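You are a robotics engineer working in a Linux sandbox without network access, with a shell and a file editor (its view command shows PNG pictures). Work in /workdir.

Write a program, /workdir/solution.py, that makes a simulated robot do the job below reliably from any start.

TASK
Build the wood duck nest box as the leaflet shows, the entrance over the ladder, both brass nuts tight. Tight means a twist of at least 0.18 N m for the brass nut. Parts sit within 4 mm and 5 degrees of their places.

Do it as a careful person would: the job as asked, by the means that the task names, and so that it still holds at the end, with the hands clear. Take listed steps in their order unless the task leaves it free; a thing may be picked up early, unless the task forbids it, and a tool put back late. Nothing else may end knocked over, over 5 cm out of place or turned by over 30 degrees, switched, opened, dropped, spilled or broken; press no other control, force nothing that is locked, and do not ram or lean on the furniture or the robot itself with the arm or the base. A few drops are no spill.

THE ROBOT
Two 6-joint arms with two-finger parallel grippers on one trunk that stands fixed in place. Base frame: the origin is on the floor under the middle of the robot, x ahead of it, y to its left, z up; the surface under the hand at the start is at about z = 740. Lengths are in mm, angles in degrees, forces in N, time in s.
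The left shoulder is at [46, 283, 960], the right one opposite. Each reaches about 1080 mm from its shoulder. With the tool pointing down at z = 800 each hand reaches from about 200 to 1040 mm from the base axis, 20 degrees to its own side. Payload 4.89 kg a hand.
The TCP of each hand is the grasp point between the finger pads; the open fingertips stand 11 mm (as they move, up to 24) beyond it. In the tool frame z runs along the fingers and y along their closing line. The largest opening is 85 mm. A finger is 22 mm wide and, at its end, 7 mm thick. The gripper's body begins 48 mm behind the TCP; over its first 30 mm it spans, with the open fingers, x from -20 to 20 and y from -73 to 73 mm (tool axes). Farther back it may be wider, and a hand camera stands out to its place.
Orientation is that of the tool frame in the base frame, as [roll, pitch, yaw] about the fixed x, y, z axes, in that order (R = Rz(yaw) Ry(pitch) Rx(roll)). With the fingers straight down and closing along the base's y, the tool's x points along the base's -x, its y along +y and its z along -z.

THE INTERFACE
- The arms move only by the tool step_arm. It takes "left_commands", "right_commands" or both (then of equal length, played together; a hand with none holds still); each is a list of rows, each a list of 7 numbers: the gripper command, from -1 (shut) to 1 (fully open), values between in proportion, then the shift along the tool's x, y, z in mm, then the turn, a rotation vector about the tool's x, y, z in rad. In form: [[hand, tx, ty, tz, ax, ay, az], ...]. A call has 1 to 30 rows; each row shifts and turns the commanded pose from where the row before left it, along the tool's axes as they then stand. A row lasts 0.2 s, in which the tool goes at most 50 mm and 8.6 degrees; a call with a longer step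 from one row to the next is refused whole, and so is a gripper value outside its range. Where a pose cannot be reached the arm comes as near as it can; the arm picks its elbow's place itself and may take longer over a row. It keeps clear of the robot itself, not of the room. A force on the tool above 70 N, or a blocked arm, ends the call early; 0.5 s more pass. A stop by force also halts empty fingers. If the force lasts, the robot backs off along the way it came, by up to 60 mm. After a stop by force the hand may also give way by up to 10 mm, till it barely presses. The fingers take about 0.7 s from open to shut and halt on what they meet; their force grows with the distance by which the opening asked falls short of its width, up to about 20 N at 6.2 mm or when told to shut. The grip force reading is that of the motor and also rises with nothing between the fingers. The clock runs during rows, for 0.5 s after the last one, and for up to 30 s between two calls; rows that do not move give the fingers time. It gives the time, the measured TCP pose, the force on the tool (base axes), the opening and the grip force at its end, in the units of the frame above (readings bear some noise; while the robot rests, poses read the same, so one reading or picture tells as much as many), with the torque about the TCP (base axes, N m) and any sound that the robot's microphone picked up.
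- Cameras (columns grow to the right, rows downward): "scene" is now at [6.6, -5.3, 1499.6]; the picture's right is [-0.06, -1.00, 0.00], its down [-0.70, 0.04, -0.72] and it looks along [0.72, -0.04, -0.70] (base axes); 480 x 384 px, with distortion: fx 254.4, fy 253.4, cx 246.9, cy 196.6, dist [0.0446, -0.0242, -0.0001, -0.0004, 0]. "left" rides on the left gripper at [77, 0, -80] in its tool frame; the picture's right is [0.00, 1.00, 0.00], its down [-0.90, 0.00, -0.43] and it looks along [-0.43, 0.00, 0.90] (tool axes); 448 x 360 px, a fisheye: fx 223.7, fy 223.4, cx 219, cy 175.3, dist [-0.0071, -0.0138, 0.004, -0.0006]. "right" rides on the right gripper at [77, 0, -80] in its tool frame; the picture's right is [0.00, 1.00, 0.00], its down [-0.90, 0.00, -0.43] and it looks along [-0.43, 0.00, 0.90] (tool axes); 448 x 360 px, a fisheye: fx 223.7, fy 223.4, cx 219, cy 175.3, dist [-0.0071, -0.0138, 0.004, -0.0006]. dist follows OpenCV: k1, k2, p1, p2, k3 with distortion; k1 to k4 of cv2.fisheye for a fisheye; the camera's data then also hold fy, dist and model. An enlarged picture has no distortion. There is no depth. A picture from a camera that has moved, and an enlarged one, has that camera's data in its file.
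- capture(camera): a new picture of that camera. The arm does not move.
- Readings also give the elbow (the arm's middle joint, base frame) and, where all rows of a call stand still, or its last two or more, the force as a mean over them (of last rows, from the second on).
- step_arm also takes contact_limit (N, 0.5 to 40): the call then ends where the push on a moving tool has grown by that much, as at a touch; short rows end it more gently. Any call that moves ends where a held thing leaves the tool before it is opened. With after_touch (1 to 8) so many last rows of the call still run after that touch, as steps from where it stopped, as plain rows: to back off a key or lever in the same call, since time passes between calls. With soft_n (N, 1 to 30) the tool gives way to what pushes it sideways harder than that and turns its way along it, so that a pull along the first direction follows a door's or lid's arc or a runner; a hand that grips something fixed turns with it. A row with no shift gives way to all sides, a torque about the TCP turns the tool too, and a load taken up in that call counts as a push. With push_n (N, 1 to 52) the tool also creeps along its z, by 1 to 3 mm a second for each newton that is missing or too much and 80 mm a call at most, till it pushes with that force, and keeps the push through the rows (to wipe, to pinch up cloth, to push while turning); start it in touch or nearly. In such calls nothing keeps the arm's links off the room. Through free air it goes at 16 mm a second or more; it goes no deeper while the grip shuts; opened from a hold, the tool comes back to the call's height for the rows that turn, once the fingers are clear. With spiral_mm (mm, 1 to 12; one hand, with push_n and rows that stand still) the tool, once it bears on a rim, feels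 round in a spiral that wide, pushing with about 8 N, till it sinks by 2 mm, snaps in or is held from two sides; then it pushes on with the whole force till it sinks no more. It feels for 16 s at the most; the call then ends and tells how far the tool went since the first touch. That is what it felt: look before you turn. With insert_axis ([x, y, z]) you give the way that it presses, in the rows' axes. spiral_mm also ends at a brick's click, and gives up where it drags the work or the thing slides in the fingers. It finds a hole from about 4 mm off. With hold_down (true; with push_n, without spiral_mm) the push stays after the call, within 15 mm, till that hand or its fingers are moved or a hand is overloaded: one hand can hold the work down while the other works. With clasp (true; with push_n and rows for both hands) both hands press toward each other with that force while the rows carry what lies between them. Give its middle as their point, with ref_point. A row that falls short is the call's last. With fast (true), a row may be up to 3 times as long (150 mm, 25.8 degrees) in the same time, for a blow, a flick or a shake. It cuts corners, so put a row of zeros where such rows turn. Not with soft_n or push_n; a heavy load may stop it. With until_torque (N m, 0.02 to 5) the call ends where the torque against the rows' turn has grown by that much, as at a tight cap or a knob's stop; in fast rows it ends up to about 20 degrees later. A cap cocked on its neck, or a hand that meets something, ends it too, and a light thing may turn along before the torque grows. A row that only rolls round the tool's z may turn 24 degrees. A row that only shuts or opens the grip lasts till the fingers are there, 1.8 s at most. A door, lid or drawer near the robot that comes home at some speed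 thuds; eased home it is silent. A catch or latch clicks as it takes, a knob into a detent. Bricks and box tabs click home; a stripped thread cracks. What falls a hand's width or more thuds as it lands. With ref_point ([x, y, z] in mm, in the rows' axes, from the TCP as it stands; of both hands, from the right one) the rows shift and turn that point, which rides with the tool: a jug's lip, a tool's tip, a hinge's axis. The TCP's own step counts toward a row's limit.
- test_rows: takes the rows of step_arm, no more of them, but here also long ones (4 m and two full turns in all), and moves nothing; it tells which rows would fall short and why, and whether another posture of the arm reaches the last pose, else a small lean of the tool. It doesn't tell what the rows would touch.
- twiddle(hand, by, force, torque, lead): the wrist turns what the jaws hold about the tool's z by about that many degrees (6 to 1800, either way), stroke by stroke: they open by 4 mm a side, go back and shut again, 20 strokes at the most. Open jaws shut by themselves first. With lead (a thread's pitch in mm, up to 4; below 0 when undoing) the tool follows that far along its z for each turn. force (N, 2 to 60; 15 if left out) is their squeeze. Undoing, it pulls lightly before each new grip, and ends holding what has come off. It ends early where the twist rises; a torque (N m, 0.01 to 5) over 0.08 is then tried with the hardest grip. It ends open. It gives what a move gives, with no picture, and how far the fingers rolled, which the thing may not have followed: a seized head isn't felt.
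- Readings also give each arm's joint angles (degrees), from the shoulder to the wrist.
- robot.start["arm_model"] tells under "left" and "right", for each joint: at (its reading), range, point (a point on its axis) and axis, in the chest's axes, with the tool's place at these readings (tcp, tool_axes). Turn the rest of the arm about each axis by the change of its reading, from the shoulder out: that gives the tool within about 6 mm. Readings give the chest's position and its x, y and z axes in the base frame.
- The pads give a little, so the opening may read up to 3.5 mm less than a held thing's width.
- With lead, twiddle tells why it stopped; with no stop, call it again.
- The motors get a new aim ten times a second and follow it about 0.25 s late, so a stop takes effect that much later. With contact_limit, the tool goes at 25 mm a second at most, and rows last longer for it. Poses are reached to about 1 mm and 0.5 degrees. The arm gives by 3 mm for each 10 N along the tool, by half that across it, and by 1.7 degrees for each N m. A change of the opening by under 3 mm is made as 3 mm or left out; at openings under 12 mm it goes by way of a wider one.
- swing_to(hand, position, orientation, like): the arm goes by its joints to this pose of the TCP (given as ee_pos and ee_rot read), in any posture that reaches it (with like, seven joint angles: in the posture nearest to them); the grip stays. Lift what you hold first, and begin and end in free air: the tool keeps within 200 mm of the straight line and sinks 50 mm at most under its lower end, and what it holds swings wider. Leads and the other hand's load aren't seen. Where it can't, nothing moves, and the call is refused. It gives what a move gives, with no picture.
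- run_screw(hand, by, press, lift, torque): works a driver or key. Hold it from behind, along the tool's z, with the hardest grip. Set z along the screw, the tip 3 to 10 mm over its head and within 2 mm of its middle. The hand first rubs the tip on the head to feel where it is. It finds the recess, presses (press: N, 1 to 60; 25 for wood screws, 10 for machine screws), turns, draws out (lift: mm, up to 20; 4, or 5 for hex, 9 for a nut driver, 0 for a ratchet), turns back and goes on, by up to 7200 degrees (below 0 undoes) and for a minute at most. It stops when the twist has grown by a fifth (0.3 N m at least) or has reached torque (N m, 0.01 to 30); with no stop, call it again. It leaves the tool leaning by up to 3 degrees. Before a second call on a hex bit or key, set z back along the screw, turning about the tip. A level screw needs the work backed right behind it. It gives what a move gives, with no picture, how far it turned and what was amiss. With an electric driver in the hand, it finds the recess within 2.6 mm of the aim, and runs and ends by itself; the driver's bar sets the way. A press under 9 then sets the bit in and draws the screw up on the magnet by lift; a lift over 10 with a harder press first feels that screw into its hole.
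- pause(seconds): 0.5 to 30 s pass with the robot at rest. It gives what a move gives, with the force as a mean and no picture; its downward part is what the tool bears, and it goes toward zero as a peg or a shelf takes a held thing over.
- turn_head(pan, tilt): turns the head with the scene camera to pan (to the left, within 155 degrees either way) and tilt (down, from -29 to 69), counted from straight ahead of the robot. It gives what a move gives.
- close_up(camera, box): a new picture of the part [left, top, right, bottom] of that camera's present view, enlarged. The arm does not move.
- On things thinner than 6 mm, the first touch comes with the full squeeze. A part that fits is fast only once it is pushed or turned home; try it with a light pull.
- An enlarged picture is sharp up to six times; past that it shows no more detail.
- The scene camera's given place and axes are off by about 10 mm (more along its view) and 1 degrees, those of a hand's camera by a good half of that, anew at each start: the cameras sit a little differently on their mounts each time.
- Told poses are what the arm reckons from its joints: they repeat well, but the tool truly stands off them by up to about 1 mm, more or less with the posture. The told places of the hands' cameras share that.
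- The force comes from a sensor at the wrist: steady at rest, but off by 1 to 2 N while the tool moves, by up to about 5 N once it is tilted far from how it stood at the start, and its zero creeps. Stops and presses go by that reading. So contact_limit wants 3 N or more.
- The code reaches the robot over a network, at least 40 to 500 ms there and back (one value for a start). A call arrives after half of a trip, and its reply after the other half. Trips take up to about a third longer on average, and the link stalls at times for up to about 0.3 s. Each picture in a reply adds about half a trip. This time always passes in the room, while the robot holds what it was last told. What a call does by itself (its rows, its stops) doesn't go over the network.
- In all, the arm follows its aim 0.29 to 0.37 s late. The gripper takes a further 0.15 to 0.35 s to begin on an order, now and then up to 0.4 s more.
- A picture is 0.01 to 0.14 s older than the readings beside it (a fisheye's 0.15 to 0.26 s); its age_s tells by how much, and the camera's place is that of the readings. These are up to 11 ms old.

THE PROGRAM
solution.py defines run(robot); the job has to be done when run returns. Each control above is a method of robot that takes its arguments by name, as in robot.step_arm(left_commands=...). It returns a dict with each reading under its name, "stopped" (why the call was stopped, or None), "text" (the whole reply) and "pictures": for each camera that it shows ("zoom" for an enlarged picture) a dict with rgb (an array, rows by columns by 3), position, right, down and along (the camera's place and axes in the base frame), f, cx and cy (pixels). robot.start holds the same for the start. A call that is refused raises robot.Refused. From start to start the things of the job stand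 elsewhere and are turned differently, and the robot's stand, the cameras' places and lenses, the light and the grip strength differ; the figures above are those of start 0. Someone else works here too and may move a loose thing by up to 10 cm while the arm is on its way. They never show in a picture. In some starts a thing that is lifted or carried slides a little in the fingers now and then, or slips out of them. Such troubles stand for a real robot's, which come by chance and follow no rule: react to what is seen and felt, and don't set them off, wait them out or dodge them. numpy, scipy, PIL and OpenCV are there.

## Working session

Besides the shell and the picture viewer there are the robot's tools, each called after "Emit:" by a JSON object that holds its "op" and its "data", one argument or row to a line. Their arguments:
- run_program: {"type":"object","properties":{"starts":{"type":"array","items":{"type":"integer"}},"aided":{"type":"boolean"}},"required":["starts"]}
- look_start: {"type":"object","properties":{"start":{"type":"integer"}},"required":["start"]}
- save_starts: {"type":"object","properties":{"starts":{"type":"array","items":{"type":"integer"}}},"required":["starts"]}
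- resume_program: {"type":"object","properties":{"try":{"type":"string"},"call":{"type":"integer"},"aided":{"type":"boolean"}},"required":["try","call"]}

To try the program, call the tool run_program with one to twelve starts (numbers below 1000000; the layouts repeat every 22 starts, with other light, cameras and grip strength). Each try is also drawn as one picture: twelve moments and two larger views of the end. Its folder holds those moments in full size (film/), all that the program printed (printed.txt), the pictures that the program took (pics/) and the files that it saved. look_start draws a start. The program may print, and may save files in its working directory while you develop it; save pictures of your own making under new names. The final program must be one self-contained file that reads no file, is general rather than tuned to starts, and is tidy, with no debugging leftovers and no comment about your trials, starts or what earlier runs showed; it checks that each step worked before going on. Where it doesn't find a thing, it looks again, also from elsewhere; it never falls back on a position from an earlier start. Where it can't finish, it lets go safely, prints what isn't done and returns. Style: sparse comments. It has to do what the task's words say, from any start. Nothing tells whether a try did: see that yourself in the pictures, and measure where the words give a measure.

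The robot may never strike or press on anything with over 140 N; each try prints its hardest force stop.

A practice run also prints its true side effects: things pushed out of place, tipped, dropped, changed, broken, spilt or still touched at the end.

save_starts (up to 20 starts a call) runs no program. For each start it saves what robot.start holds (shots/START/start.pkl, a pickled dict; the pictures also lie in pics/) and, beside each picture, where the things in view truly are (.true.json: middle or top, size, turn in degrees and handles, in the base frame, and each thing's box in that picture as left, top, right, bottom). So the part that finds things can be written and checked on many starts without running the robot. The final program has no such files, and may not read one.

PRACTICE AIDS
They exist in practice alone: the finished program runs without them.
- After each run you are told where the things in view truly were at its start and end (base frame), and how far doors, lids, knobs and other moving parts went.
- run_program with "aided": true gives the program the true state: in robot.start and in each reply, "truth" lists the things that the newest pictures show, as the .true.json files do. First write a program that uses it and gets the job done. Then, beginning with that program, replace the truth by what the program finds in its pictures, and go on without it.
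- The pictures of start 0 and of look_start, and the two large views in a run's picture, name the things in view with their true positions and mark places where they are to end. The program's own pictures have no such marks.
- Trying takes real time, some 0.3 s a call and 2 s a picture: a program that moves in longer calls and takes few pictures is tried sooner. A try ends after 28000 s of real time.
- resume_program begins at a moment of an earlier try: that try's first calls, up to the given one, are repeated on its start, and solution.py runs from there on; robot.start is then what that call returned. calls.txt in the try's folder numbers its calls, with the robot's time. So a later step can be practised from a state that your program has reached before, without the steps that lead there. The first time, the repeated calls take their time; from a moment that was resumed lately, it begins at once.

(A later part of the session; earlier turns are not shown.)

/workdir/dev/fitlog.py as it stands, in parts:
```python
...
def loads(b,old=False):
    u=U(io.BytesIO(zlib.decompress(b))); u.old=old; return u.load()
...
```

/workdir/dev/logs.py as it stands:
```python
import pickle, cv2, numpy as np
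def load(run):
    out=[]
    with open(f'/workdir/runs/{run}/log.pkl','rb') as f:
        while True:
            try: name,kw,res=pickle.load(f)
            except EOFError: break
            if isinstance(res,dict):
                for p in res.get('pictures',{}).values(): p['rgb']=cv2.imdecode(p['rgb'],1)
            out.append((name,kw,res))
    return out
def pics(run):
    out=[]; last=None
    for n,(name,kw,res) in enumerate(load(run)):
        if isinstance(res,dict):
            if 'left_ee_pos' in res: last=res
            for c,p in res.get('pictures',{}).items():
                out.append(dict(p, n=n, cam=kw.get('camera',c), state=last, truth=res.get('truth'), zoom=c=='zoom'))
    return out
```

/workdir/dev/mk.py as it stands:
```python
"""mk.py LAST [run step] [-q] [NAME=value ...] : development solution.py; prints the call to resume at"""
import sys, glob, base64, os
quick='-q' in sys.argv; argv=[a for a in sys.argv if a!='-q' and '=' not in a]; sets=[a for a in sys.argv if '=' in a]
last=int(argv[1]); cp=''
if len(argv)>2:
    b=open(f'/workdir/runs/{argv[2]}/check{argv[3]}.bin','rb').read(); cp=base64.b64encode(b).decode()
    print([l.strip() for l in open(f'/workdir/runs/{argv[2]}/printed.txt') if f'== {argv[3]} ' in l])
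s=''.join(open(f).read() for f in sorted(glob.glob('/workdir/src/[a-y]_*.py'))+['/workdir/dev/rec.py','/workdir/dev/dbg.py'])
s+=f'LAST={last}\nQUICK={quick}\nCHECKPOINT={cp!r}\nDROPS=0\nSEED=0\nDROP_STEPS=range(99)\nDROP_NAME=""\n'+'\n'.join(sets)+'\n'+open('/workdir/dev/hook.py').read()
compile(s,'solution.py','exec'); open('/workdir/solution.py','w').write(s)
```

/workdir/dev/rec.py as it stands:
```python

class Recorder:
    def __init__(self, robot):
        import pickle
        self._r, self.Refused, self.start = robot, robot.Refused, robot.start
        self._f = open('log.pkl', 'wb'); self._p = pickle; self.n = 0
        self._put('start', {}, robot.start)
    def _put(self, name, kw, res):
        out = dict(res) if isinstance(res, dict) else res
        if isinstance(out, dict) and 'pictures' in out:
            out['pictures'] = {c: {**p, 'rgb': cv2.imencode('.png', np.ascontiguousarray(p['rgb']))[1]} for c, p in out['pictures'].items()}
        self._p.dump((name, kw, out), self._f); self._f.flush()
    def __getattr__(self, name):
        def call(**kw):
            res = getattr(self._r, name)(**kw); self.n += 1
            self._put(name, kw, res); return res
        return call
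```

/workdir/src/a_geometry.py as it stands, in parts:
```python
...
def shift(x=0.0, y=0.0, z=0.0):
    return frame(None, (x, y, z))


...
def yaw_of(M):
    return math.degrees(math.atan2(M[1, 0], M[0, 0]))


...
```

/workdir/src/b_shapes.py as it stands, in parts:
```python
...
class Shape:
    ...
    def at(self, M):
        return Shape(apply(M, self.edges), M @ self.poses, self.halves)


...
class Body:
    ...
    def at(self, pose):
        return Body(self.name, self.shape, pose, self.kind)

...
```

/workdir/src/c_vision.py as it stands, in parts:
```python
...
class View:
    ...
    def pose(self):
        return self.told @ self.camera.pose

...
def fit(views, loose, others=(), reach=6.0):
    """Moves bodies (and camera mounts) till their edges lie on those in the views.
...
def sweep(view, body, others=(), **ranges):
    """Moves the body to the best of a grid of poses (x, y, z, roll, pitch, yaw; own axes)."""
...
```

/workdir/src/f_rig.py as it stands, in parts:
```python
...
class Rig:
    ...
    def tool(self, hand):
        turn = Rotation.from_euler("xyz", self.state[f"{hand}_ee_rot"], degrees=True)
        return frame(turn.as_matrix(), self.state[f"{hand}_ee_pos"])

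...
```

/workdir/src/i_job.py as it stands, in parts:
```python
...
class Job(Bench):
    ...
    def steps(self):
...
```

```bash
cd /workdir/dev; cat fitlog.py; cat hook.py; cat z10.py; cat ../runs/031_start170/pics/007_zoom.json; cat ../src/f_rig.py
```

```text
from lib import *
import io, zlib, __main__
OLD={'WALL_BOARD':BOARD.shape,'ENTRANCE':ENTRANCE.shape,'TOP_BOARD':TOP_BOARD.shape}
class U(pickle.Unpickler):
    old=False
    def persistent_load(s,n): return None if n=='ROBOT' else OLD[n] if s.old and n in OLD else globals().get(n)
    def find_class(s,m,n): return globals()[n] if n in ('Shape','Body','Camera','View','Arm','Job','Plan','Boxes','Kind','Grips') else super().find_class(m,n)
def loads(b,old=False):
    u=U(io.BytesIO(zlib.decompress(b))); u.old=old; return u.load()
def fits(run):
    out=[]
    with open(f'/workdir/runs/{run}/fits.pkl','rb') as f:
        while True:
            try: n,b=pickle.load(f)
            except EOFError: return out
            out.append((n,*loads(b,run<'018')))
def truths(run):
    T={}
    with open(f'/workdir/runs/{run}/log.pkl','rb') as f:
        n=0
        while True:
            try: name,kw,res=pickle.load(f)
            except EOFError: return T
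            T[n]=res.get('truth') or []; n+=1
def mend(bodies):
    for b in bodies:
        for k in (BOARD,ENTRANCE,TOP_BOARD):
            if b.name==k.name: b.kind=k

if QUICK:
    def _tighten(self, hand, grip):
        self.release(hand, shift(z=22) @ self.tool(hand))
    Job.tighten = _tighten
if DROPS:
    _play = Job.play
    def _dropping(self, hand, poses, opening=None, rest=0, **options):
        rnd = LOG.setdefault('rnd', np.random.default_rng(int(self.start['pictures']['scene']['rgb'].sum()) + SEED))
        body = self.held[hand] and self.held[hand][0]
        if body and body.kind is not FLOOR and DROP_NAME in body.name and not options and len(poses) > 9 and LOG.get('dropped') != LOG['k'] and LOG['k'] in DROP_STEPS and rnd.random() < DROPS * (1 if 'board' in body.name else 2):
            LOG['dropped'] = LOG['k']
            row = int(rnd.uniform(3, len(poses) - 1))
            _play(self, hand, poses[:row], opening)
            say('  LETTING GO (test) of', body.name, 'row', row, 'of', len(poses), _v(body.pose[:3, 3]), f'{yaw_of(body.pose):.0f}')
            self.held[hand] = None
            self.grip(hand, self.ajar[hand] + 10)
            try:
                self.play(hand, poses[row:row + 3], rest=3)
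            except Exception:
                pass
            self.grip(hand, 0)
            raise Lost('test drop')
        return _play(self, hand, poses, opening, rest, **options)
    Job.play = _dropping
from fitlog import *
for a in sys.argv[1:]:
  run,n=a.split(':')
  views,body,others,area,spot=loads(open(f'../runs/{run}/seek{n}.bin','rb').read()); body.shape=body.kind.shape
  near, far, right, left = area
  S=Seeker(views,body,others,Body("table", cuboid((near, right, -60), (far, left, 0)), shift(z=TABLE)),spot)
  print(a,spot,[v.camera.name for v in views],[(p[:2,3].round(),round(s,2)) for p,s in blobs(views,area,body.kind,others)])
  for pose in S.candidates()[:5]:
    tr=body.at(pose); r=fit(views,{tr:adrift(body)},others,reach=6)[tr]
    print(apply(pose,body.centre),pose[:3,2],S.score(pose[None]),'->',apply(tr.pose,body.centre),tr.pose[:3,2],np.round(r,2),round(agreement(views,tr,others),2),S.rests(tr.pose),S.score(tr.pose[None]))
{"position": [708.3, 495.1, 1210.1], "right": [1.0, 0.0031, -0.0035], "down": [0.0043, -0.9041, 0.4274], "along": [-0.0017, -0.4274, -0.9041], "f": 297.5, "cx": 223.8, "cy": 335.3, "age_s": 0.216}

# ---------------------------------------------------------------- moving and looking

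LATE = 4  # rows from a slip till it is felt
WIDE, WHOLE = [99, 5, 339, 215], [94, 10, 344, 260]


class Lost(Failed):
    """The part is no longer in the hand."""


class Rig:
    """The robot, with what is known of the things around it and in its hands."""

    def __init__(self, robot):
        self.robot, self.start, self.state = robot, robot.start, robot.start
        self.arms = {h: Arm(h, robot.start) for h in HANDS}
        self.cameras = {name: Camera(name) for name in HANDS + ("scene",)}
        self.opening = dict.fromkeys(HANDS, 85.0)
        self.held = dict.fromkeys(HANDS)
        self.table = Body("table", solid(600, 900, -60, 0), shift(1100, 0, TABLE))
        self.area, self.things, self.shunned = None, [], []

    def call(self, name, **arguments):
        try:
            self.state = getattr(self.robot, name)(**arguments)
        except self.robot.Refused as why:
            raise Failed(f"{name} was refused: {why}") from why
        for hand in HANDS:
            if self.held[hand]:
                body, grip = self.held[hand]
                body.pose = self.tool(hand) @ inv(grip)
        return self.state["stopped"]

    def tool(self, hand):
        turn = Rotation.from_euler("xyz", self.state[f"{hand}_ee_rot"], degrees=True)
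        return frame(turn.as_matrix(), self.state[f"{hand}_ee_pos"])

    def gap(self, hand):
        return self.state.get(f"{hand}_finger_gap")

    # -- planning

    def bulk(self, hand, poses, gap, load=None):
        arm = self.arms[hand]
        parts = [arm.links(arm.joints(poses)[0]), Boxes.of(HAND_BODY + fingers_shape(gap), poses)]
        return Boxes.join(parts + ([Boxes.of(load[0].shape, poses @ inv(load[1]))] if load else []))

    def obstacles(self, without=(), other_than=None):
        """The table and the things on it; with other_than, also the other arm."""
        parts = [Boxes.of(b.shape, b.pose) for b in [self.table] + self.things if b not in without]
        if other_than:
            hand = HANDS[other_than == "left"]
            parts.append(self.bulk(hand, self.tool(hand), self.gap(hand)))
        return Boxes.join(parts)

    def clearance(self, hand, poses, gap, obstacles, load=None):
        chunks = np.array_split(poses, len(poses) // 250 + 1)
        return np.concatenate([self.bulk(hand, c, gap, load).distance(obstacles) for c in chunks if len(c)] or [[]])

    def exposure(self, P):
        """How readily a round part that fell from these points would run off the table."""
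        near, _, right, left = self.area
        margin = np.min([P[..., 0] - near, P[..., 1] - right, left - P[..., 1]], axis=0)
        return np.exp(-np.maximum(margin, -50) / (0.4 * (P[..., 2] - TABLE) + 10))

    def route(self, hand, start, goal, gap, load, obstacles):
        """A fine path of tool poses that keeps clear of the obstacles, or None."""
        arm = self.arms[hand]
        ends, room = arm.joints(np.array([start, goal]))
        if room[1] < 0:
            return None
        stations = np.array([
            shift(*(unit((arm.base - M[:3, 3]) * (1, 1, 0)) * pull + (0, side, up))) @ M
            for M in arm.tool(np.linspace(*ends, 3)) for up in (0, 50, 120, 220, 330, 450)
            for pull in (-130, -50, 0, 90, 200, 330) for side in (0, 130 * arm.mirror[1])]
            + [M @ shift(z=-back) for M in (start, goal) for back in (50, 100, 180)])
        q, room = arm.joints(stations)
        q = np.r_[ends, q[room > 5]]
        poses = arm.tool(q)
        free = self.clearance(hand, poses, gap, obstacles, load)
        if free[1] < 0:
            return None
        keep = np.r_[True, True, free[2:] > 22]
        q, tcp = q[keep], poses[keep, :3, 3]
        cost = np.maximum(np.linalg.norm(tcp[:, None] - tcp, axis=2) / 45, np.abs(q[:, None] - q).max(2) / 8) + 1.0
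        if load:
            cost += np.maximum(tcp[:2, 0].min() - tcp[:, 0], 0) / 15
        if load and load[0].kind is NUT:
            cost *= 1 + sum(2 * self.exposure(tcp + k * (tcp[:, None] - tcp)) for k in (0.15, 0.5, 0.85))
        legs = {}
        for _ in range(1200):
            nodes = shortest(cost, 0, 1)
            if nodes is None:
                break
            for i, j in zip(nodes, nodes[1:]):
                if (i, j) not in legs:
                    path = arm.tool(np.linspace(q[i], q[j], int(cost[i, j] * 3)))
                    away = np.linalg.norm(path[:, None, :3, 3] - tcp[:2], axis=2)
                    needed = np.minimum((free[:2] - 1.5 + 0.15 * np.maximum(away - 45, 0)).min(1), 20)
                    if (self.clearance(hand, path, gap, obstacles, load) < needed).any():
                        cost[i, j] = np.inf
                        cost[:, [i, j]] += 0.15
                        break
                    legs[i, j] = path
            else:
                return [legs[leg] for leg in zip(nodes, nodes[1:])]
        return None

    # -- moving

    def play(self, hand, poses, opening=None, rest=0, **options):
        """Sends the tool through the poses, one a row; gives the reason if it was stopped."""
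        if opening is not None:
            self.opening[hand] = opening
        moves = np.r_[strides(np.r_[[self.tool(hand)], poses]), np.zeros((rest, 6))]
        rows = [[self.opening[hand] / 42.5 - 1, *map(float, move)] for move in moves]
        for k in range(0, len(rows), 30):
            stopped = self.call("step_arm", **{f"{hand}_commands": rows[k:k + 30]}, **options)
            if self.held[hand] and (self.gap(hand) < 1.5 or "left the tool" in str(stopped)):
                row = np.linalg.norm(np.array(poses)[:, :3, 3] - self.tool(hand)[:3, 3], axis=1).argmin()
                raise self.slip(hand, poses[max(row - LATE, 0)])
            if stopped:
                return stopped
        return None

    def slip(self, hand, where):
        """What has become of the part that gave way in the fingers; it may still hang by a thinner end."""
        body, grip = self.held[hand]
        if self.grip(hand, 0) > 2.5:
            self.held[hand] = body, inv(shift(z=-35) @ body.pose) @ self.tool(hand)
            return Failed(f"the {body.name} slid down in the {hand} hand")
        self.held[hand], body.pose = None, where @ inv(grip)
        return Lost(f"the {body.name} slipped out of the {hand} hand")

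    def straight(self, start, goal, step=30.0):
        return paced(between(start, goal, 1), step, step / 5.5)

    def line(self, hand, goal, step=30.0, **options):
        return self.play(hand, self.straight(self.tool(hand), goal, step), **options)

    def go(self, hand, goal, opening=None, by=()):
        """Moves straight through the poses in by, then round all obstacles to the goal."""
        start, poses = self.tool(hand), []
        for pose in by:
            poses.append(self.straight(start, pose))
            start = pose
        load = self.held[hand]
        obstacles = self.obstacles([load[0]] if load else [], hand)
        legs = self.route(hand, start, goal, opening or self.gap(hand), load, obstacles)
        if legs is None:
            self.shunned.append(goal)
            raise Failed(f"no clear way for the {hand} arm")
        poses += [paced(leg) for leg in legs]
        stopped = self.play(hand, np.concatenate(poses), opening, rest=1)
        if stopped:
            self.shunned.append(goal)
            raise Failed(f"the {hand} arm was stopped on its way: {stopped}")

    def grip(self, hand, opening):
        self.opening[hand] = opening
        self.call("step_arm", **{f"{hand}_commands": [[opening / 42.5 - 1, 0, 0, 0, 0, 0, 0]]})
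        return self.gap(hand)

    # -- looking

    def look(self, name, box=None):
        """A picture from that camera, or of a part of its view."""
        reply = self.robot.capture(camera=name) if box is None else self.robot.close_up(camera=name, box=box)
        return View(reply["pictures"]["zoom" if box else name], self.cameras[name], self.gap(name))

    def look_at(self, name, points):
        """An enlarged picture of the part of the view that holds the points."""
        view = View(self.start["pictures"][name], self.cameras[name])
        if name in HANDS:
            view.told = self.tool(name) @ CAMERA
        size, uv = np.array(view.rgb.shape[1::-1]), view.project(points)
        low, high = np.clip([uv.min(0) - 6, uv.max(0) + 6], 0, size)
        half = np.clip((high - low) / 2, 30, 125)
        middle = np.clip((low + high) / 2, half, size - half)
        return self.look(name, [int(v) for v in np.r_[middle - half, middle + half]])
```

```bash
cd /workdir; cat dev/dbg.py | head -120; python dev/mk.py 12
```

```text
# ================= development only
import pickle, io, base64, zlib, traceback, time as _time
class _P(pickle.Pickler):
    def persistent_id(self, o):
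        if isinstance(o, Recorder): return 'ROBOT'
        return _NAMES.get(id(o))
class _U(pickle.Unpickler):
    def persistent_load(self, n): return None if n == 'ROBOT' else globals()[n]
def dumps(o):
    global _NAMES
    _NAMES = {id(v): k for k, v in globals().items() if isinstance(v, (Shape, Kind, Grips)) or isinstance(v, type) and v in (Shape, Body, Camera, View, Arm, Job, Plan, Boxes)}
    f = io.BytesIO(); _P(f).dump(o); return zlib.compress(f.getvalue(), 1)
def loads(b): return _U(io.BytesIO(zlib.decompress(b))).load()
LOG = {'on': False, 'rec': None, 'n0': 0}
def _v(a, n=1): return '[' + ' '.join(f'{x:.{n}f}' for x in a) + ']'
def say(*a): print(f"{LOG['rec'].n + LOG['n0']:4d}", *a, flush=True)
_fit = fit
def fit(views, loose, others=(), reach=6.0):
    if not LOG['on']: return _fit(views, loose, others, reach)
    for v in views: v.__dict__.pop('tones', None); v.__dict__.pop('slopes', None)
    with open('fits.pkl', 'ab') as f: pickle.dump((LOG['rec'].n + LOG['n0'], dumps((views, loose, list(others), reach))), f)
    before = {b: b.pose for b in loose}
    out = _fit(views, loose, others, reach)
    say('   fit', ' | '.join(f"{b.name} {_v(untwist(inv(before[b]) @ b.pose))} {out[b][0]:.2f}/{out[b][1]}" for b in out))
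    return out
Job.force = lambda self, hand: np.array(self.state.get(f'{hand}_mean force', self.state[f'{hand}_wrist_force']))
def _wrap(name, after):
    old = getattr(Job, name)
    def new(self, *a, **k):
        r = old(self, *a, **k); after(self, r, *a, **k); return r
    setattr(Job, name, new)
def _call(self, r, name, **k):
    hand = k.get('hand') or ('left' if 'left_commands' in k else 'right')
    opts = {a: b for a, b in k.items() if 'commands' not in a and a not in ('insert_axis', 'hand')}
    heard = [l for l in self.state['text'].split('\n') if 'heard' in l or 'sound' in l]
    if heard: say('   SOUND', heard)
    if r or name != 'step_arm' or 'push_n' in k:
        say('  ', name, hand, opts, _v(self.state[hand + '_ee_pos']), 'F', _v(self.force(hand)), 'gap', self.gap(hand), '->', 'CONTACT' if r and 'as much as was asked' in r else r, '|', self.state.get('fingers rolled', ''))
_wrap('call', _call)
def _gname(g): return next(k for k, v in globals().items() if v is g)
_wrap('take', lambda s, r, b, p: say('  took', b.name, _gname(p.grips), p.hand, 'at', _v(b.pose[:3, 3]), f'{yaw_of(b.pose):.0f}', _v(b.pose[:3, 2], 2), 'grip', _v(p.grip[:3, 3]), _v(p.grip[:3, 2], 2), 'off', _v(untwist(inv(p.grip) @ s.held[p.hand][1])), 'gap', s.gap(p.hand)))
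_wrap('seat', lambda s, r, h, goal, *a, **k: say('  seat', r, _v(untwist(inv(goal) @ s.held[h][0].pose)), 'box', _v(s.box.pose[:3, 3]), f'{yaw_of(s.box.pose):.1f}'))
_wrap('set_down', lambda s, r, h, goal: say('  set down at', _v(goal[:3, 3]), f'{yaw_of(goal):.0f}', _v(goal[:3, 2], 2)))
_wrap('install', lambda s, r, b, *a, **k: say('  installed', b.name, _v(untwist(r))))
_seek = seek
def seek(views, body, others, area, spot, closely=False):
    for v in views: v.__dict__.pop('tones', None); v.__dict__.pop('slopes', None)
    open(f"seek{LOG['rec'].n + LOG['n0']}.bin", 'wb').write(dumps((views, body, others, area, spot)))
    on, LOG['on'] = LOG['on'], False
    ok = _seek(views, body, others, area, spot, closely)
    LOG['on'] = on
    mid = apply(body.pose, body.shape.edges.reshape(-1, 3).mean(0))
    say('  SEEK', body.name, ok, 'spot', _v(spot, 0), 'middle', _v(mid), f'{yaw_of(body.pose):.0f}', 'x', _v(body.pose[:3, 0], 2), 'z', _v(body.pose[:3, 2], 2))
    return ok
def run(robot):
    robot = LOG['rec'] = Recorder(robot); first = 0
    if CHECKPOINT:
        first, LOG['n0'], job = loads(base64.b64decode(CHECKPOINT)); job.robot = robot; job.state = robot.start
        for b in job.nuts.values(): b.shape = NUT.shape
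    else:
        job = Job(robot)
    try:
        for k, (name, step) in enumerate(job.steps()):
            if k < first: continue
            LOG['on'] = k > 0
            job.state = {a: b for a, b in job.state.items() if a != 'pictures'}
            open(f'check{k}.bin', 'wb').write(dumps((k, robot.n + LOG['n0'], job)))
            say(f"== {k} {name}  t={job.state['clock']:.0f} real={_time.time() % 100000:.0f}")
            if k >= LAST: return
            LOG['k'] = k
            step()
            if k == 0: say(' | '.join(f"{b.name} {_v(b.pose[:2, 3], 0)} {yaw_of(b.pose):.0f}" for b in job.things if 'board' not in b.name), _v(job.area, 0))
        end = 'ALL DONE'
    except Failed as e:
        end = f'FAILED {e}'
    except Exception:
        end = traceback.format_exc()
    LOG['k'] = 99
    job.clear_hands()
    print('PADDING' + '-' * 2500); say(end)
```

Emit:
{"op": "run_program", "data": {
  "starts": [170],
  "aided": true
}}

```text
start 170: the program ran to its end; ended at 388 s after 158 calls; force stops 0; side effects: none; picture: runs/032_start170/film.png
truly, at the start (base frame, mm): nest box floor middle [982.0, 118.0, 777.0], turned -85.0 degrees; wall board middle [740.0, 397.0, 804.0], turned 0.0 degrees; wall board middle [740.0, -97.0, 804.0], turned 0.0 degrees; wall board middle [740.0, 441.0, 804.0], turned 0.0 degrees; wall board middle [740.0, -141.0, 804.0], turned 0.0 degrees; wall board middle [740.0, 485.0, 804.0], turned 0.0 degrees; wall board middle [740.0, -185.0, 804.0], turned 0.0 degrees; wall board middle [740.0, 529.0, 804.0], turned 0.0 degrees; wall board middle [740.0, -229.0, 804.0], turned 0.0 degrees; entrance board middle [740.0, 353.0, 804.0], turned 0.0 degrees; wall board middle [740.0, -53.0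, 804.0], turned 0.0 degrees; wall board middle [740.0, 573.0, 804.0], turned 0.0 degrees; wall board middle [740.0, -273.0, 804.0], turned 0.0 degrees; top board middle [740.0, 617.0, 795.0], turned 0.0 degrees; top board middle [740.0, -317.0, 795.0], turned 0.0 degrees; duckling ladder middle [685.0, 222.0, 749.0], turned -5.0 degrees
truly, at the end (base frame, mm): nest box floor middle [688.0, 112.0, 777.0], turned 179.0 degrees; wall board middle [688.0, 211.0, 814.0], turned -1.0 degrees; wall board middle [589.0, 115.0, 869.0], turned 89.0 degrees; wall board middle [784.0, 112.0, 869.0], turned 89.0 degrees; wall board middle [686.0, 16.0, 924.0], turned -1.0 degrees; wall board middle [687.0, 211.0, 924.0], turned -1.0 degrees; wall board middle [589.0, 116.0, 979.0], turned 90.0 degrees; wall board middle [740.0, 529.0, 804.0], turned 0.0 degrees; wall board middle [740.0, -229.0, 804.0], turned 0.0 degrees; entrance board middle [740.0, 353.0, 804.0], turned 0.0 degrees; wall board middle [686.0, 16.0, 814.0], turned -1.0 degrees; wall board middle [740.0, 573.0, 804.0], turned 0.0 degrees; wall board middle [740.0, -273.0, 804.0], turned 0.0 degrees; top board middle [740.0, 617.0, 795.0], turned 0.0 degrees; top board middle [740.0, -317.0, 795.0], turned 0.0 degrees; duckling ladder middle [689.0, 187.0, 859.0], turned -1.0 degrees
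-0.0 0.1] 0.25/608
 127    fit floor [0.7 -0.2 -0.0 0.0 0.0 0.2] 0.36/444
 127    fit floor [1.2 0.9 0.0 -0.0 0.0 -0.0] 0.38/409
 127    fit floor [-0.2 1.2 0.0 -0.0 -0.0 0.2] 0.22/451
 129    step_arm left {'contact_limit': 6} [632.8 212.8 974.4] F [0.0 -0.2 0.8] gap 14.8 -> CONTACT | 
 129   seat True [2.4 -0.2 -0.0 -0.2 -0.8 -0.1] box [686.5 116.0 740.0] -0.1
 132    fit wall board [0.4 0.6 0.1 -0.2 0.0 0.1] 0.91/98
 132   installed wall board [2.4 1.2 0.0 0.0 0.0 0.2]
 132 == 10 back wall 2  t=318 real=93814
 135    fit wall board [0.0 0.3 0.0 -0.0 0.0 -0.0] 0.89/169
 138   took wall board WALL_GRIPS right at [739.9 -140.6 749.0] 0 [0.00 -0.00 1.00] grip [-11.0 0.0 105.5] [0.00 0.00 -1.00] off [0.0 0.0 0.5 -0.0 0.3 0.1] gap 14.8
 140    fit wall board [0.3 0.5 -0.4 -0.1 -0.2 -0.0] 0.89/168
 140    fit floor [0.7 1.0 0.0 0.0 -0.0 -0.1] 0.68/529
 142    step_arm right {'contact_limit': 6} [676.4 18.4 997.9] F [0.8 -0.5 -1.1] gap 14.8 -> CONTACT | 
 143    step_arm right {'push_n': 8, 'spiral_mm': 4} [673.5 14.4 973.7] F [0.7 -0.7 6.1] gap 15.1 -> None | 
 143   seat True [-1.7 -4.1 0.0 0.0 -0.3 0.2] box [686.5 116.0 740.0] -0.1
 146    fit wall board [0.2 0.0 0.0 0.0 0.0 -0.3] 0.94/139
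 146   installed wall board [-1.4 -3.6 0.0 0.0 0.0 -0.1]
 146 == 11 a side wall 2  t=363 real=93929
 148    fit wall board [0.0 0.3 0.0 -0.0 -0.0 -0.0] 0.94/173
 151   took wall board WALL_GRIPS right at [740.1 -184.5 749.0] 0 [0.00 -0.00 1.00] grip [-11.0 0.0 105.5] [0.00 0.00 -1.00] off [-0.0 -0.0 0.5 0.1 -0.3 -0.2] gap 15.1
 153    fit wall board [0.9 0.8 -0.3 0.2 -0.1 -0.1] 0.94/170
 153    fit floor [-0.6 -0.7 -0.0 -0.0 0.0 -0.2] 0.51/648
 153    fit floor [0.9 0.4 -0.0 -0.0 0.0 0.3] 0.35/767
 153    fit floor [-0.6 -0.5 -0.0 -0.0 -0.0 0.0] 0.36/788
 153    fit floor [0.5 0.1 0.0 -0.0 -0.0 -0.2] 0.30/701
 153    fit floor [-0.7 0.2 -0.0 0.0 0.0 -0.2] 0.39/679
 153    fit floor [-0.5 -0.6 -0.0 0.0 0.0 -0.4] 0.60/724
 153    fit floor [-0.6 -0.3 -0.0 0.0 0.0 -0.2] 0.46/698
 153    fit floor [0.1 0.1 -0.0 0.0 0.0 0.0] 0.29/828
 153    fit floor [0.2 -0.6 -0.0 0.0 -0.0 0.0] 0.34/884
 153    fit floor [-1.0 -0.3 -0.0 0.0 0.0 -0.1] 0.42/744
 155    step_arm right {'contact_limit': 6} [589.1 106.1 1029.1] F [0.5 -0.9 -0.8] gap 14.8 -> CONTACT | 
 155   seat True [0.3 0.0 -0.0 -0.1 -0.1 0.1] box [686.5 116.0 740.0] -0.1
 158    fit wall board [0.3 -0.0 -0.0 0.0 0.0 0.1] 0.92/137
 158   installed wall board [-0.4 0.5 0.0 0.0 0.0 0.1]
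 158 == 12 a side wall 2  t=388 real=93983
```

```bash
cd /workdir; cp final_v2.py solution.py; grep -v "^ *[0-9]* *step_arm" runs/032_start170/printed.txt | cut -c1-170 | sed -n 1,140p
```

```text
   0 == 0 finding the parts  t=0 real=93226
  22 rack [740 487] 0 | rack [740 -185] 0 | floor [982 120] 95 | roof half [1001 -191] 71 | roof half [963 486] 96 | batten [793 -392] 176 | ladder [685 223] -95 | leafle
  22 == 1 the ladder  t=45 real=93287
  24    fit nut [-0.5 1.1 0.0 -0.0 -0.0 -0.0] 0.99/140
  27   took nut NUT_GRIPS left at [758.2 152.6 740.0] -0 [-0.00 0.00 1.00] grip [-1.6 0.0 26.8] [0.09 0.00 -1.00] off [-0.6 0.0 -0.2 -0.2 -0.1 -0.2] gap 27.2
  33    fit nut [0.2 1.4 0.0 0.0 -0.0 -0.0] 0.99/140
  33   set down at [636.9 702.9 740.0] -60 [0.00 0.00 1.00]
  35    fit nut [0.8 -0.2 0.0 -0.0 0.0 0.0] 0.98/141
  38   took nut NUT_GRIPS left at [705.0 84.0 740.0] 0 [0.00 0.00 1.00] grip [0.0 1.6 26.8] [-0.00 -0.09 -1.00] off [0.2 -0.0 0.1 -0.1 0.0 -0.2] gap 26.9
  44    fit nut [0.4 -0.7 0.0 -0.0 0.0 0.0] 0.99/140
  44   set down at [876.9 694.9 740.0] -0 [0.00 0.00 1.00]
  46    fit ladder [-0.0 0.7 0.0 0.0 -0.0 0.2] 0.72/436
  49   took ladder LADDER_GRIPS left at [685.9 223.1 740.0] -95 [0.00 0.00 1.00] grip [10.7 0.0 25.2] [-0.71 0.00 -0.71] off [-0.3 0.0 0.1 0.2 0.1 -0.2] gap 50.1
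  51    fit ladder [0.8 0.7 1.4 -0.2 0.3 0.1] 0.47/387
  51    fit ladder [-1.5 1.2 1.1 -0.1 1.0 -0.2] 0.75/374
  51    fit ladder [-1.5 0.1 0.6 0.2 0.1 -0.2] 0.47/416
  51    fit floor [0.2 -0.0 -0.0 -0.0 0.0 -0.0] 0.77/572
  53   seat True [-0.0 -0.2 -0.2 -0.0 -0.3 0.0] box [982.3 120.0 740.0] 95.0
  56    fit ladder [-0.0 0.0 -0.1 -0.0 -0.1 0.2] 0.76/391
  56   installed ladder [-0.2 -0.3 0.0 0.0 0.0 -0.0]
  56 == 2 bringing the floor within reach  t=132 real=93409
  58    fit floor [0.1 0.3 0.0 0.0 0.0 0.1] 0.62/550
  61   took floor FLOOR_GRIPS left at [982.0 120.0 740.0] 95 [0.00 0.00 1.00] grip [97.5 4.8 67.5] [-0.00 -0.26 -0.97] off [0.3 0.0 -0.2 0.3 -0.3 0.2] gap 14.8
  66    fit floor [-0.0 0.7 0.0 0.0 -0.0 -0.2] 0.76/569
  66 == 3 standing the ladder upright  t=155 real=93458
  68    fit ladder [0.0 0.5 0.0 0.2 -0.0 -0.2] 0.84/236 | floor [-0.5 1.7 -0.0 0.0 -0.0 0.0] 0.83/370
  68 == 4 bringing the roof within reach  t=159 real=93467
  68 == 5 front wall 1  t=159 real=93467
  70    fit wall board [-0.7 0.1 -0.0 -0.0 -0.0 -0.1] 0.95/184
  73   took wall board WALL_GRIPS left at [739.2 398.7 749.0] 0 [0.00 -0.00 1.00] grip [-72.6 0.0 107.8] [0.36 0.00 -0.93] off [0.4 -0.0 0.4 0.1 0.3 -0.1] gap 14.8
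  75    fit wall board [-0.2 0.9 1.6 0.1 -0.2 0.4] 0.77/109
  75    fit floor [-0.6 0.6 -0.0 0.0 0.0 -0.0] 0.74/468
  77   seat True [1.0 -0.0 -0.0 0.3 -0.3 -0.1] box [686.5 116.0 740.0] -0.1
  80    fit wall board [-0.2 0.8 -0.1 -0.2 -0.0 0.0] 0.96/113
  80   installed wall board [0.2 1.0 0.0 0.0 0.0 -0.1]
  80 == 6 back wall 1  t=181 real=93512
  83    fit wall board [-0.1 0.3 0.0 -0.0 0.0 -0.0] 0.91/173
  86   took wall board WALL_GRIPS right at [739.5 -52.6 749.0] 0 [0.00 -0.00 1.00] grip [-11.0 0.0 105.5] [0.00 0.00 -1.00] off [-0.9 0.0 -0.1 0.4 -0.0 -0.0] gap 14.8
  88    fit wall board [-0.4 -0.2 1.1 -0.1 -1.0 0.1] 0.79/170
  88    fit floor [-0.1 -0.8 -0.0 0.0 -0.0 0.2] 0.90/269
  91   seat True [0.6 -0.6 0.0 -0.2 -0.7 0.2] box [686.5 116.0 740.0] -0.1
  94    fit wall board [0.1 -0.8 -0.1 0.2 -0.0 -0.1] 0.94/135
  94   installed wall board [-0.2 -1.8 0.0 0.0 0.0 0.2]
  94 == 7 a side wall 1  t=225 real=93611
  96    fit wall board [0.6 0.2 0.0 -0.0 -0.0 -0.0] 0.92/172
  99   took wall board WALL_GRIPS right at [740.4 -96.6 749.0] 0 [0.00 -0.00 1.00] grip [-11.0 0.0 105.5] [0.00 0.00 -1.00] off [-0.2 0.0 0.3 -0.3 -0.3 -0.1] gap 15.1
 101    fit wall board [0.7 0.4 0.4 -0.1 -0.8 0.1] 0.87/174
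 101    fit floor [0.5 -0.6 0.0 -0.0 0.0 -0.3] 0.80/553
 104   seat True [-0.3 -1.1 0.0 -0.2 0.0 0.1] box [686.5 116.0 740.0] -0.1
 107    fit wall board [-0.3 -0.1 -0.2 -0.0 -0.0 0.2] 0.93/137
 107   installed wall board [1.2 -0.5 0.0 0.0 0.0 0.1]
 107 == 8 a side wall 1  t=265 real=93706
 110    fit wall board [-1.2 0.4 0.0 -0.0 0.0 -0.0] 0.91/172
 113   took wall board WALL_GRIPS left at [738.6 442.9 749.0] 0 [0.00 -0.00 1.00] grip [-11.0 0.0 105.5] [0.00 0.00 -1.00] off [0.7 0.0 0.4 0.4 0.0 0.3] gap 14.8
 115    fit wall board [-1.3 0.7 0.9 0.3 -0.2 0.6] 0.85/179
 115    fit floor [1.7 -0.6 0.0 -0.0 -0.0 0.4] 0.60/590
 117   seat True [-0.2 -0.6 0.0 -0.1 0.1 -0.2] box [686.5 116.0 740.0] -0.1
 120    fit wall board [0.1 0.3 -0.1 -0.1 -0.0 0.4] 0.92/147
 120   installed wall board [1.0 -0.7 0.0 0.0 0.0 0.4]
 120 == 9 front wall 2  t=293 real=93763
 122    fit wall board [-0.2 0.2 0.0 0.0 0.0 -0.1] 0.90/136
 125   took wall board WALL_GRIPS left at [739.5 486.8 749.0] 0 [0.00 -0.00 1.00] grip [-55.0 0.0 105.5] [0.00 0.00 -1.00] off [0.8 0.0 -0.1 0.2 0.0 0.3] gap 14.8
 127    fit wall board [1.0 1.3 0.0 0.2 -0.9 0.4] 0.74/108
 127    fit wall board [-0.2 0.5 0.1 0.3 0.4 0.1] 0.82/117
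 127    fit floor [0.8 0.8 -0.0 -0.0 -0.0 0.4] 0.46/568
 127    fit floor [-1.9 -0.0 0.0 0.0 -0.0 0.3] 0.24/615
 127    fit floor [-0.7 0.7 -0.0 -0.0 -0.0 -0.1] 0.32/541
 127    fit floor [0.4 -0.3 -0.0 0.0 0.0 0.0] 0.22/446
 127    fit floor [0.7 0.5 -0.0 -0.0 0.0 0.3] 0.33/630
 127    fit floor [0.3 0.0 -0.0 0.0 -0.0 0.2] 0.55/567
 127    fit floor [0.5 -0.3 -0.0 0.0 -0.0 0.1] 0.25/608
 127    fit floor [0.7 -0.2 -0.0 0.0 0.0 0.2] 0.36/444
 127    fit floor [1.2 0.9 0.0 -0.0 0.0 -0.0] 0.38/409
 127    fit floor [-0.2 1.2 0.0 -0.0 -0.0 0.2] 0.22/451
 129   seat True [2.4 -0.2 -0.0 -0.2 -0.8 -0.1] box [686.5 116.0 740.0] -0.1
 132    fit wall board [0.4 0.6 0.1 -0.2 0.0 0.1] 0.91/98
 132   installed wall board [2.4 1.2 0.0 0.0 0.0 0.2]
 132 == 10 back wall 2  t=318 real=93814
 135    fit wall board [0.0 0.3 0.0 -0.0 0.0 -0.0] 0.89/169
 138   took wall board WALL_GRIPS right at [739.9 -140.6 749.0] 0 [0.00 -0.00 1.00] grip [-11.0 0.0 105.5] [0.00 0.00 -1.00] off [0.0 0.0 0.5 -0.0 0.3 0.1] gap 14.8
 140    fit wall board [0.3 0.5 -0.4 -0.1 -0.2 -0.0] 0.89/168
 140    fit floor [0.7 1.0 0.0 0.0 -0.0 -0.1] 0.68/529
 143   seat True [-1.7 -4.1 0.0 0.0 -0.3 0.2] box [686.5 116.0 740.0] -0.1
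 146    fit wall board [0.2 0.0 0.0 0.0 0.0 -0.3] 0.94/139
 146   installed wall board [-1.4 -3.6 0.0 0.0 0.0 -0.1]
 146 == 11 a side wall 2  t=363 real=93929
 148    fit wall board [0.0 0.3 0.0 -0.0 -0.0 -0.0] 0.94/173
 151   took wall board WALL_GRIPS right at [740.1 -184.5 749.0] 0 [0.00 -0.00 1.00] grip [-11.0 0.0 105.5] [0.00 0.00 -1.00] off [-0.0 -0.0 0.5 0.1 -0.3 -0.2] gap 15.1
 153    fit wall board [0.9 0.8 -0.3 0.2 -0.1 -0.1] 0.94/170
 153    fit floor [-0.6 -0.7 -0.0 -0.0 0.0 -0.2] 0.51/648
 153    fit floor [0.9 0.4 -0.0 -0.0 0.0 0.3] 0.35/767
 153    fit floor [-0.6 -0.5 -0.0 -0.0 -0.0 0.0] 0.36/788
 153    fit floor [0.5 0.1 0.0 -0.0 -0.0 -0.2] 0.30/701
 153    fit floor [-0.7 0.2 -0.0 0.0 0.0 -0.2] 0.39/679
 153    fit floor [-0.5 -0.6 -0.0 0.0 0.0 -0.4] 0.60/724
 153    fit floor [-0.6 -0.3 -0.0 0.0 0.0 -0.2] 0.46/698
 153    fit floor [0.1 0.1 -0.0 0.0 0.0 0.0] 0.29/828
 153    fit floor [0.2 -0.6 -0.0 0.0 -0.0 0.0] 0.34/884
 153    fit floor [-1.0 -0.3 -0.0 0.0 0.0 -0.1] 0.42/744
 155   seat True [0.3 0.0 -0.0 -0.1 -0.1 0.1] box [686.5 116.0 740.0] -0.1
 158    fit wall board [0.3 -0.0 -0.0 0.0 0.0 0.1] 0.92/137
 158   installed wall board [-0.4 0.5 0.0 0.0 0.0 0.1]
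 158 == 12 a side wall 2  t=388 real=93983
```

```bash
cd /workdir/dev; cat lib.py | head -40; cat > z20.py <<'E'
from fitlog import *
import json
from PIL import Image
def view(run,n,job,hand=None,gap=15):
    p=json.load(open(f'../runs/{run}/pics/{n:03d}_zoom.json')); p['rgb']=np.array(Image.open(f'../runs/{run}/pics/{n:03d}_zoom.png').convert('RGB'))
    return View(p,job.cameras[hand],gap)
def job_at(k,run='032_start170'):
    return loads(open(f'../runs/{run}/check{k}.bin','rb').read())[2]
if __name__=='__main__':
  for k,hand,ns in ((5,'left',[117]),(6,'right',[132]),(7,'right',[146]),(8,'left',[160,166]),(9,'left',[176,178,180,202,208,214,220,226,241,247]),(10,'right',[261]),(11,'right',[274,280]),(12,'left',[289,291,293]),(11,'left',[302,307,313]),(12,'left',[327,332])):
    job=job_at(k)
    for n in ns:
        v=view('031_start170',n,job,hand)
        res=[]
        for x in (-12,0,12):
          for y in (-12,0,12):
            b=job.box.at(job.box.pose@shift(x,y))
            sweep(v,b,x=steps(6,1.5),y=steps(6,1.5),yaw=steps(6,1))
            s=fit([v],{b:[2,2,0,0,0,.7]},reach=3)[b]
            res.append((round(s[0],2),s[1],b.pose[:2,3].round(1).tolist(),round(yaw_of(b.pose),1)))
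        res.sort(key=lambda r:-r[0])
        print(k,hand,n,'tool',v.tool[:3,3].round(1),round(yaw_of(v.tool),1),res[0],[r for r in res if np.linalg.norm(np.subtract(r[2],res[0][2]))>3][:1])
E
python z20.py
```

```text
import sys, glob, pickle, time, json
sys.path.insert(0,'/workdir/dev')
from logs import *; from mont import mont
for _f in sorted(glob.glob('/workdir/src/[a-y]_*.py')): exec(compile(open(_f).read(),_f,'exec'))
np.set_printoptions(precision=2,suppress=True,linewidth=170)
def mkviews(run, mounts=None):
    cams={c:Camera(c) for c in ('left','right','scene')}
    for c in cams:
        if mounts: cams[c].pose=mounts[c]
    V=[]
    for p in pics(run):
        v=View(p,cams[p['cam']],p['state'].get(p['cam']+'_finger_gap',85)); v.n=p['n']; v.truth=p['truth']; v.state=p['state']; V.append(v)
    return V
RUNS=['006_start0','006_start2','006_start4']+[f'007_start{s}' for s in (1,5,7,9,10,12,13,14,15,16,17,18)]
def overlay(v, bodies, others=(), k=2):
    im=cv2.resize(v.rgb[...,::-1].copy(),None,fx=k,fy=k,interpolation=cv2.INTER_CUBIC)
    for b in bodies:
        P,D=edge_points(v,b,list(bodies)+list(others))
        if not len(P): continue
        _,_,uv,nrm,sl=edge_geometry(v,b.pose,P,D)
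        off,st=edge_search(v,uv,nrm,np.full(len(P),3.))
        for p,o,s in zip(uv,off,st):
            cv2.circle(im,tuple(np.round(((p+.5)*k-.5)*8).astype(int)),9,(0,255,0) if abs(o)<1.2 and s>.06 else (255,0,255),-1,cv2.LINE_AA,3)
    return im
def rectify(v, M, W, H, s):
    a,b=np.meshgrid(np.arange(-W*s,W*s)/s,np.arange(-H*s,H*s)/s)
    uv=v.project(apply(M,np.stack([a,-b,a*0],-1))).astype('f4')
    o=cv2.remap(v.rgb[...,::-1].copy(),uv[...,0],uv[...,1],cv2.INTER_CUBIC)
    for k in range(-W//10*10,W+1,10): cv2.line(o,(int((k+W)*s),0),(int((k+W)*s),8 if k%50 else 20),(255,255,255))
    for k in range(-H//10*10,H+1,10): cv2.line(o,(0,int((k+H)*s)),(8 if k%50 else 20,int((k+H)*s)),(255,255,255))
    return o
DEBUG=True
5 left 117 tool [614.  230.8 936.4] -179.7 (0.65, 564, [686.2, 115.0], -0.1) [(0.52, 536, [686.3, 124.4], -0.3)]
6 right 132 tool [674.9  -1.8 934.4] 179.8 (0.67, 349, [686.3, 114.0], -0.0) [(0.54, 420, [686.3, 96.6], -0.1)]
7 right 146 tool [570.5 102.8 988.8] -90.2 (0.57, 705, [686.2, 115.3], -0.4) [(0.52, 681, [681.3, 115.3], -0.6)]
8 left 160 tool [764.4 103.9 989.8] -90.3 (0.57, 703, [685.1, 116.6], 0.2) [(0.46, 624, [685.2, 131.6], 0.0)]
8 left 166 tool [765.8 103.3 990.4] -89.5 (0.52, 668, [685.6, 115.9], 0.1) [(0.41, 670, [682.2, 115.9], 0.0)]
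9 left 176 tool [ 732.1  194.  1114.3] -60.5 (0.71, 659, [682.1, 111.6], -0.5) [(0.52, 634, [682.2, 127.4], -0.3)]
9 left 178 tool [ 697.4  112.3 1117.8] -179.9 (0.66, 984, [682.8, 110.4], -0.3) [(0.49, 1009, [682.8, 123.9], -0.2)]
9 left 180 tool [ 738.    40.1 1117.8] -120.0 (0.61, 935, [682.4, 110.7], -0.6) [(0.5, 912, [697.1, 112.0], -0.4)]
9 left 202 tool [ 632.8  230.  1043.7] 179.8 (0.43, 762, [683.6, 112.4], -0.2) [(0.36, 782, [683.8, 127.1], 0.1)]
9 left 208 tool [ 637.3  228.6 1029.6] -179.6 (0.49, 784, [684.7, 111.3], -0.4) [(0.37, 761, [683.1, 122.1], 0.5)]
9 left 214 tool [ 638.1  227.8 1029.1] 179.6 (0.42, 784, [683.4, 111.2], -0.2) [(0.32, 790, [683.6, 121.9], 0.3)]
9 left 220 tool [ 639.5  227.1 1029.2] -179.9 (0.44, 782, [681.6, 112.9], 1.0) [(0.34, 802, [681.5, 122.0], 1.1)]
9 left 226 tool [ 639.4  211.4 1077.1] 177.4 (0.41, 742, [683.3, 112.6], -0.2) [(0.38, 768, [683.3, 100.5], -0.1)]
9 left 241 tool [ 630.4  230.3 1043. ] 179.9 (0.45, 761, [683.5, 112.4], -0.1) [(0.36, 743, [683.5, 123.8], 0.2)]
9 left 247 tool [ 631.8  230.1 1045.4] -179.8 (0.46, 761, [685.5, 111.7], -0.3) [(0.38, 751, [684.2, 123.6], 0.3)]
10 right 261 tool [ 675.9   -1.6 1044.4] -179.8 (0.57, 795, [683.5, 110.2], -0.8) [(0.57, 769, [683.8, 113.2], -1.1)]
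11 right 274 tool [ 569.5  103.8 1098.8] -90.1 (0.47, 898, [683.7, 112.9], -1.1) [(0.36, 849, [698.3, 114.3], -0.9)]
11 right 280 tool [ 572.2  103.8 1099.8] -89.9 (0.48, 930, [684.5, 110.2], -0.2) [(0.44, 880, [682.4, 112.4], -2.1)]
12 left 289 tool [ 583.2   26.5 1224.5] 90.0 (0.69, 707, [684.5, 104.2], -2.5) [(0.55, 743, [680.8, 104.0], -2.8)]
12 left 291 tool [ 511.6   80.2 1227.1] -150.0 (0.59, 602, [696.3, 120.9], -1.8) [(0.55, 581, [692.7, 108.9], -6.5)]
12 left 293 tool [ 511.7  163.5 1227.5] 150.5 (0.67, 626, [696.5, 110.9], -2.6) [(0.58, 610, [692.5, 111.6], -2.1)]
11 left 302 tool [ 570.6  125.8 1099.5] 90.0 (0.54, 992, [681.0, 113.4], -2.1) [(0.45, 1006, [696.7, 113.0], -1.4)]
11 left 307 tool [ 569.9  127.1 1095.9] 91.6 (0.49, 1001, [679.3, 113.0], -1.7) [(0.42, 944, [704.2, 111.2], -0.6)]
11 left 313 tool [ 570.5  125.4 1100.1] 90.2 (0.54, 1021, [681.2, 112.8], -1.4) [(0.45, 970, [696.7, 112.9], -0.1)]
12 left 327 tool [ 765.7  127.5 1100.9] 89.9 (0.52, 860, [682.4, 112.0], -1.4) [(0.44, 810, [700.6, 111.3], -2.0)]
12 left 332 tool [ 765.4  126.2 1100. ] 90.1 (0.51, 846, [683.1, 110.8], -2.1) [(0.44, 816, [698.7, 110.3], -2.3)]
```

```bash
cd /workdir; grep -n "def follow" -A32 src/d_seek.py; grep -n "def adrift" -A8 src/*.py; grep -n "def agreement" -A22 src/*.py; ls runs | awk -F_ '{print $1}' | uniq -c | tail -16; ls runs/*/fits.pkl | wc -l
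```

```text
src/d_seek.py:143:def adrift(body, slack=5.0):
src/d_seek.py-144-    """Spreads for a fit in which any point of the body may be off by about slack."""
src/d_seek.py-145-    turn = math.degrees(1.3 * slack / body.kind.half[0])
src/d_seek.py-146-    return [slack] * 3 + [turn, turn, turn * (body.kind is not NUT)]
src/d_seek.py-147-
src/d_seek.py-148-
src/d_seek.py-149-def agreement(views, body, others):
src/d_seek.py-150-    """The edges found less those missed, with each view fitted by itself."""
src/d_seek.py-151-    total = 0
src/d_seek.py:149:def agreement(views, body, others):
src/d_seek.py-150-    """The edges found less those missed, with each view fitted by itself."""
src/d_seek.py-151-    total = 0
src/d_seek.py-152-    for view in views:
src/d_seek.py-153-        trial = body.at(body.pose)
src/d_seek.py-154-        share, count = fit([view], {trial: [2, 2, 1, 1, 1, 0]}, others, reach=3)[trial]
src/d_seek.py-155-        total += (share - 0.45) * count / 500
src/d_seek.py-156-    return total
src/d_seek.py-157-
src/d_seek.py-158-
src/d_seek.py-159-def seek(views, body, others, area, spot, closely=False):
src/d_seek.py-160-    """Moves the body to the pose near the spot, in any attitude, that the views bear out; tells if there is one."""
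src/d_seek.py-161-    near, far, right, left = area
src/d_seek.py-162-    table = Body("table", cuboid((near, right, -60), (far, left, 0)), shift(z=TABLE))
src/d_seek.py-163-    seeker, lying = Seeker(views, body, others, table, spot), find(views, area, body.kind, others)
src/d_seek.py-164-    best, merit, needed = None, 0.08, 0.3 if body.kind is NUT and not closely else 0.58
src/d_seek.py-165-    for pose in [body.pose] + ([lying.pose] if lying else []) + seeker.candidates():
src/d_seek.py-166-        trial = body.at(pose)
src/d_seek.py-167-        share, count = fit(views, {trial: adrift(body)}, others, reach=6)[trial]
src/d_seek.py-168-        trial.face_up()
src/d_seek.py-169-        if trial.pose[2, 2] > math.cos(7 / body.kind.half[0]) and abs(trial.pose[2, 3] - TABLE) < 4.5:
src/d_seek.py-170-            trial.pose = levelled(trial.pose @ shift(*body.centre), TABLE)
src/d_seek.py-171-            share, count = fit(views, {trial: LYING}, others, reach=3)[trial]
     12 017
     12 018
     12 019
     12 020
      1 021
      1 022
      1 023
     12 024
     12 025
     12 026
      8 027
     12 028
     12 029
     12 030
     12 031
      1 032
129
```

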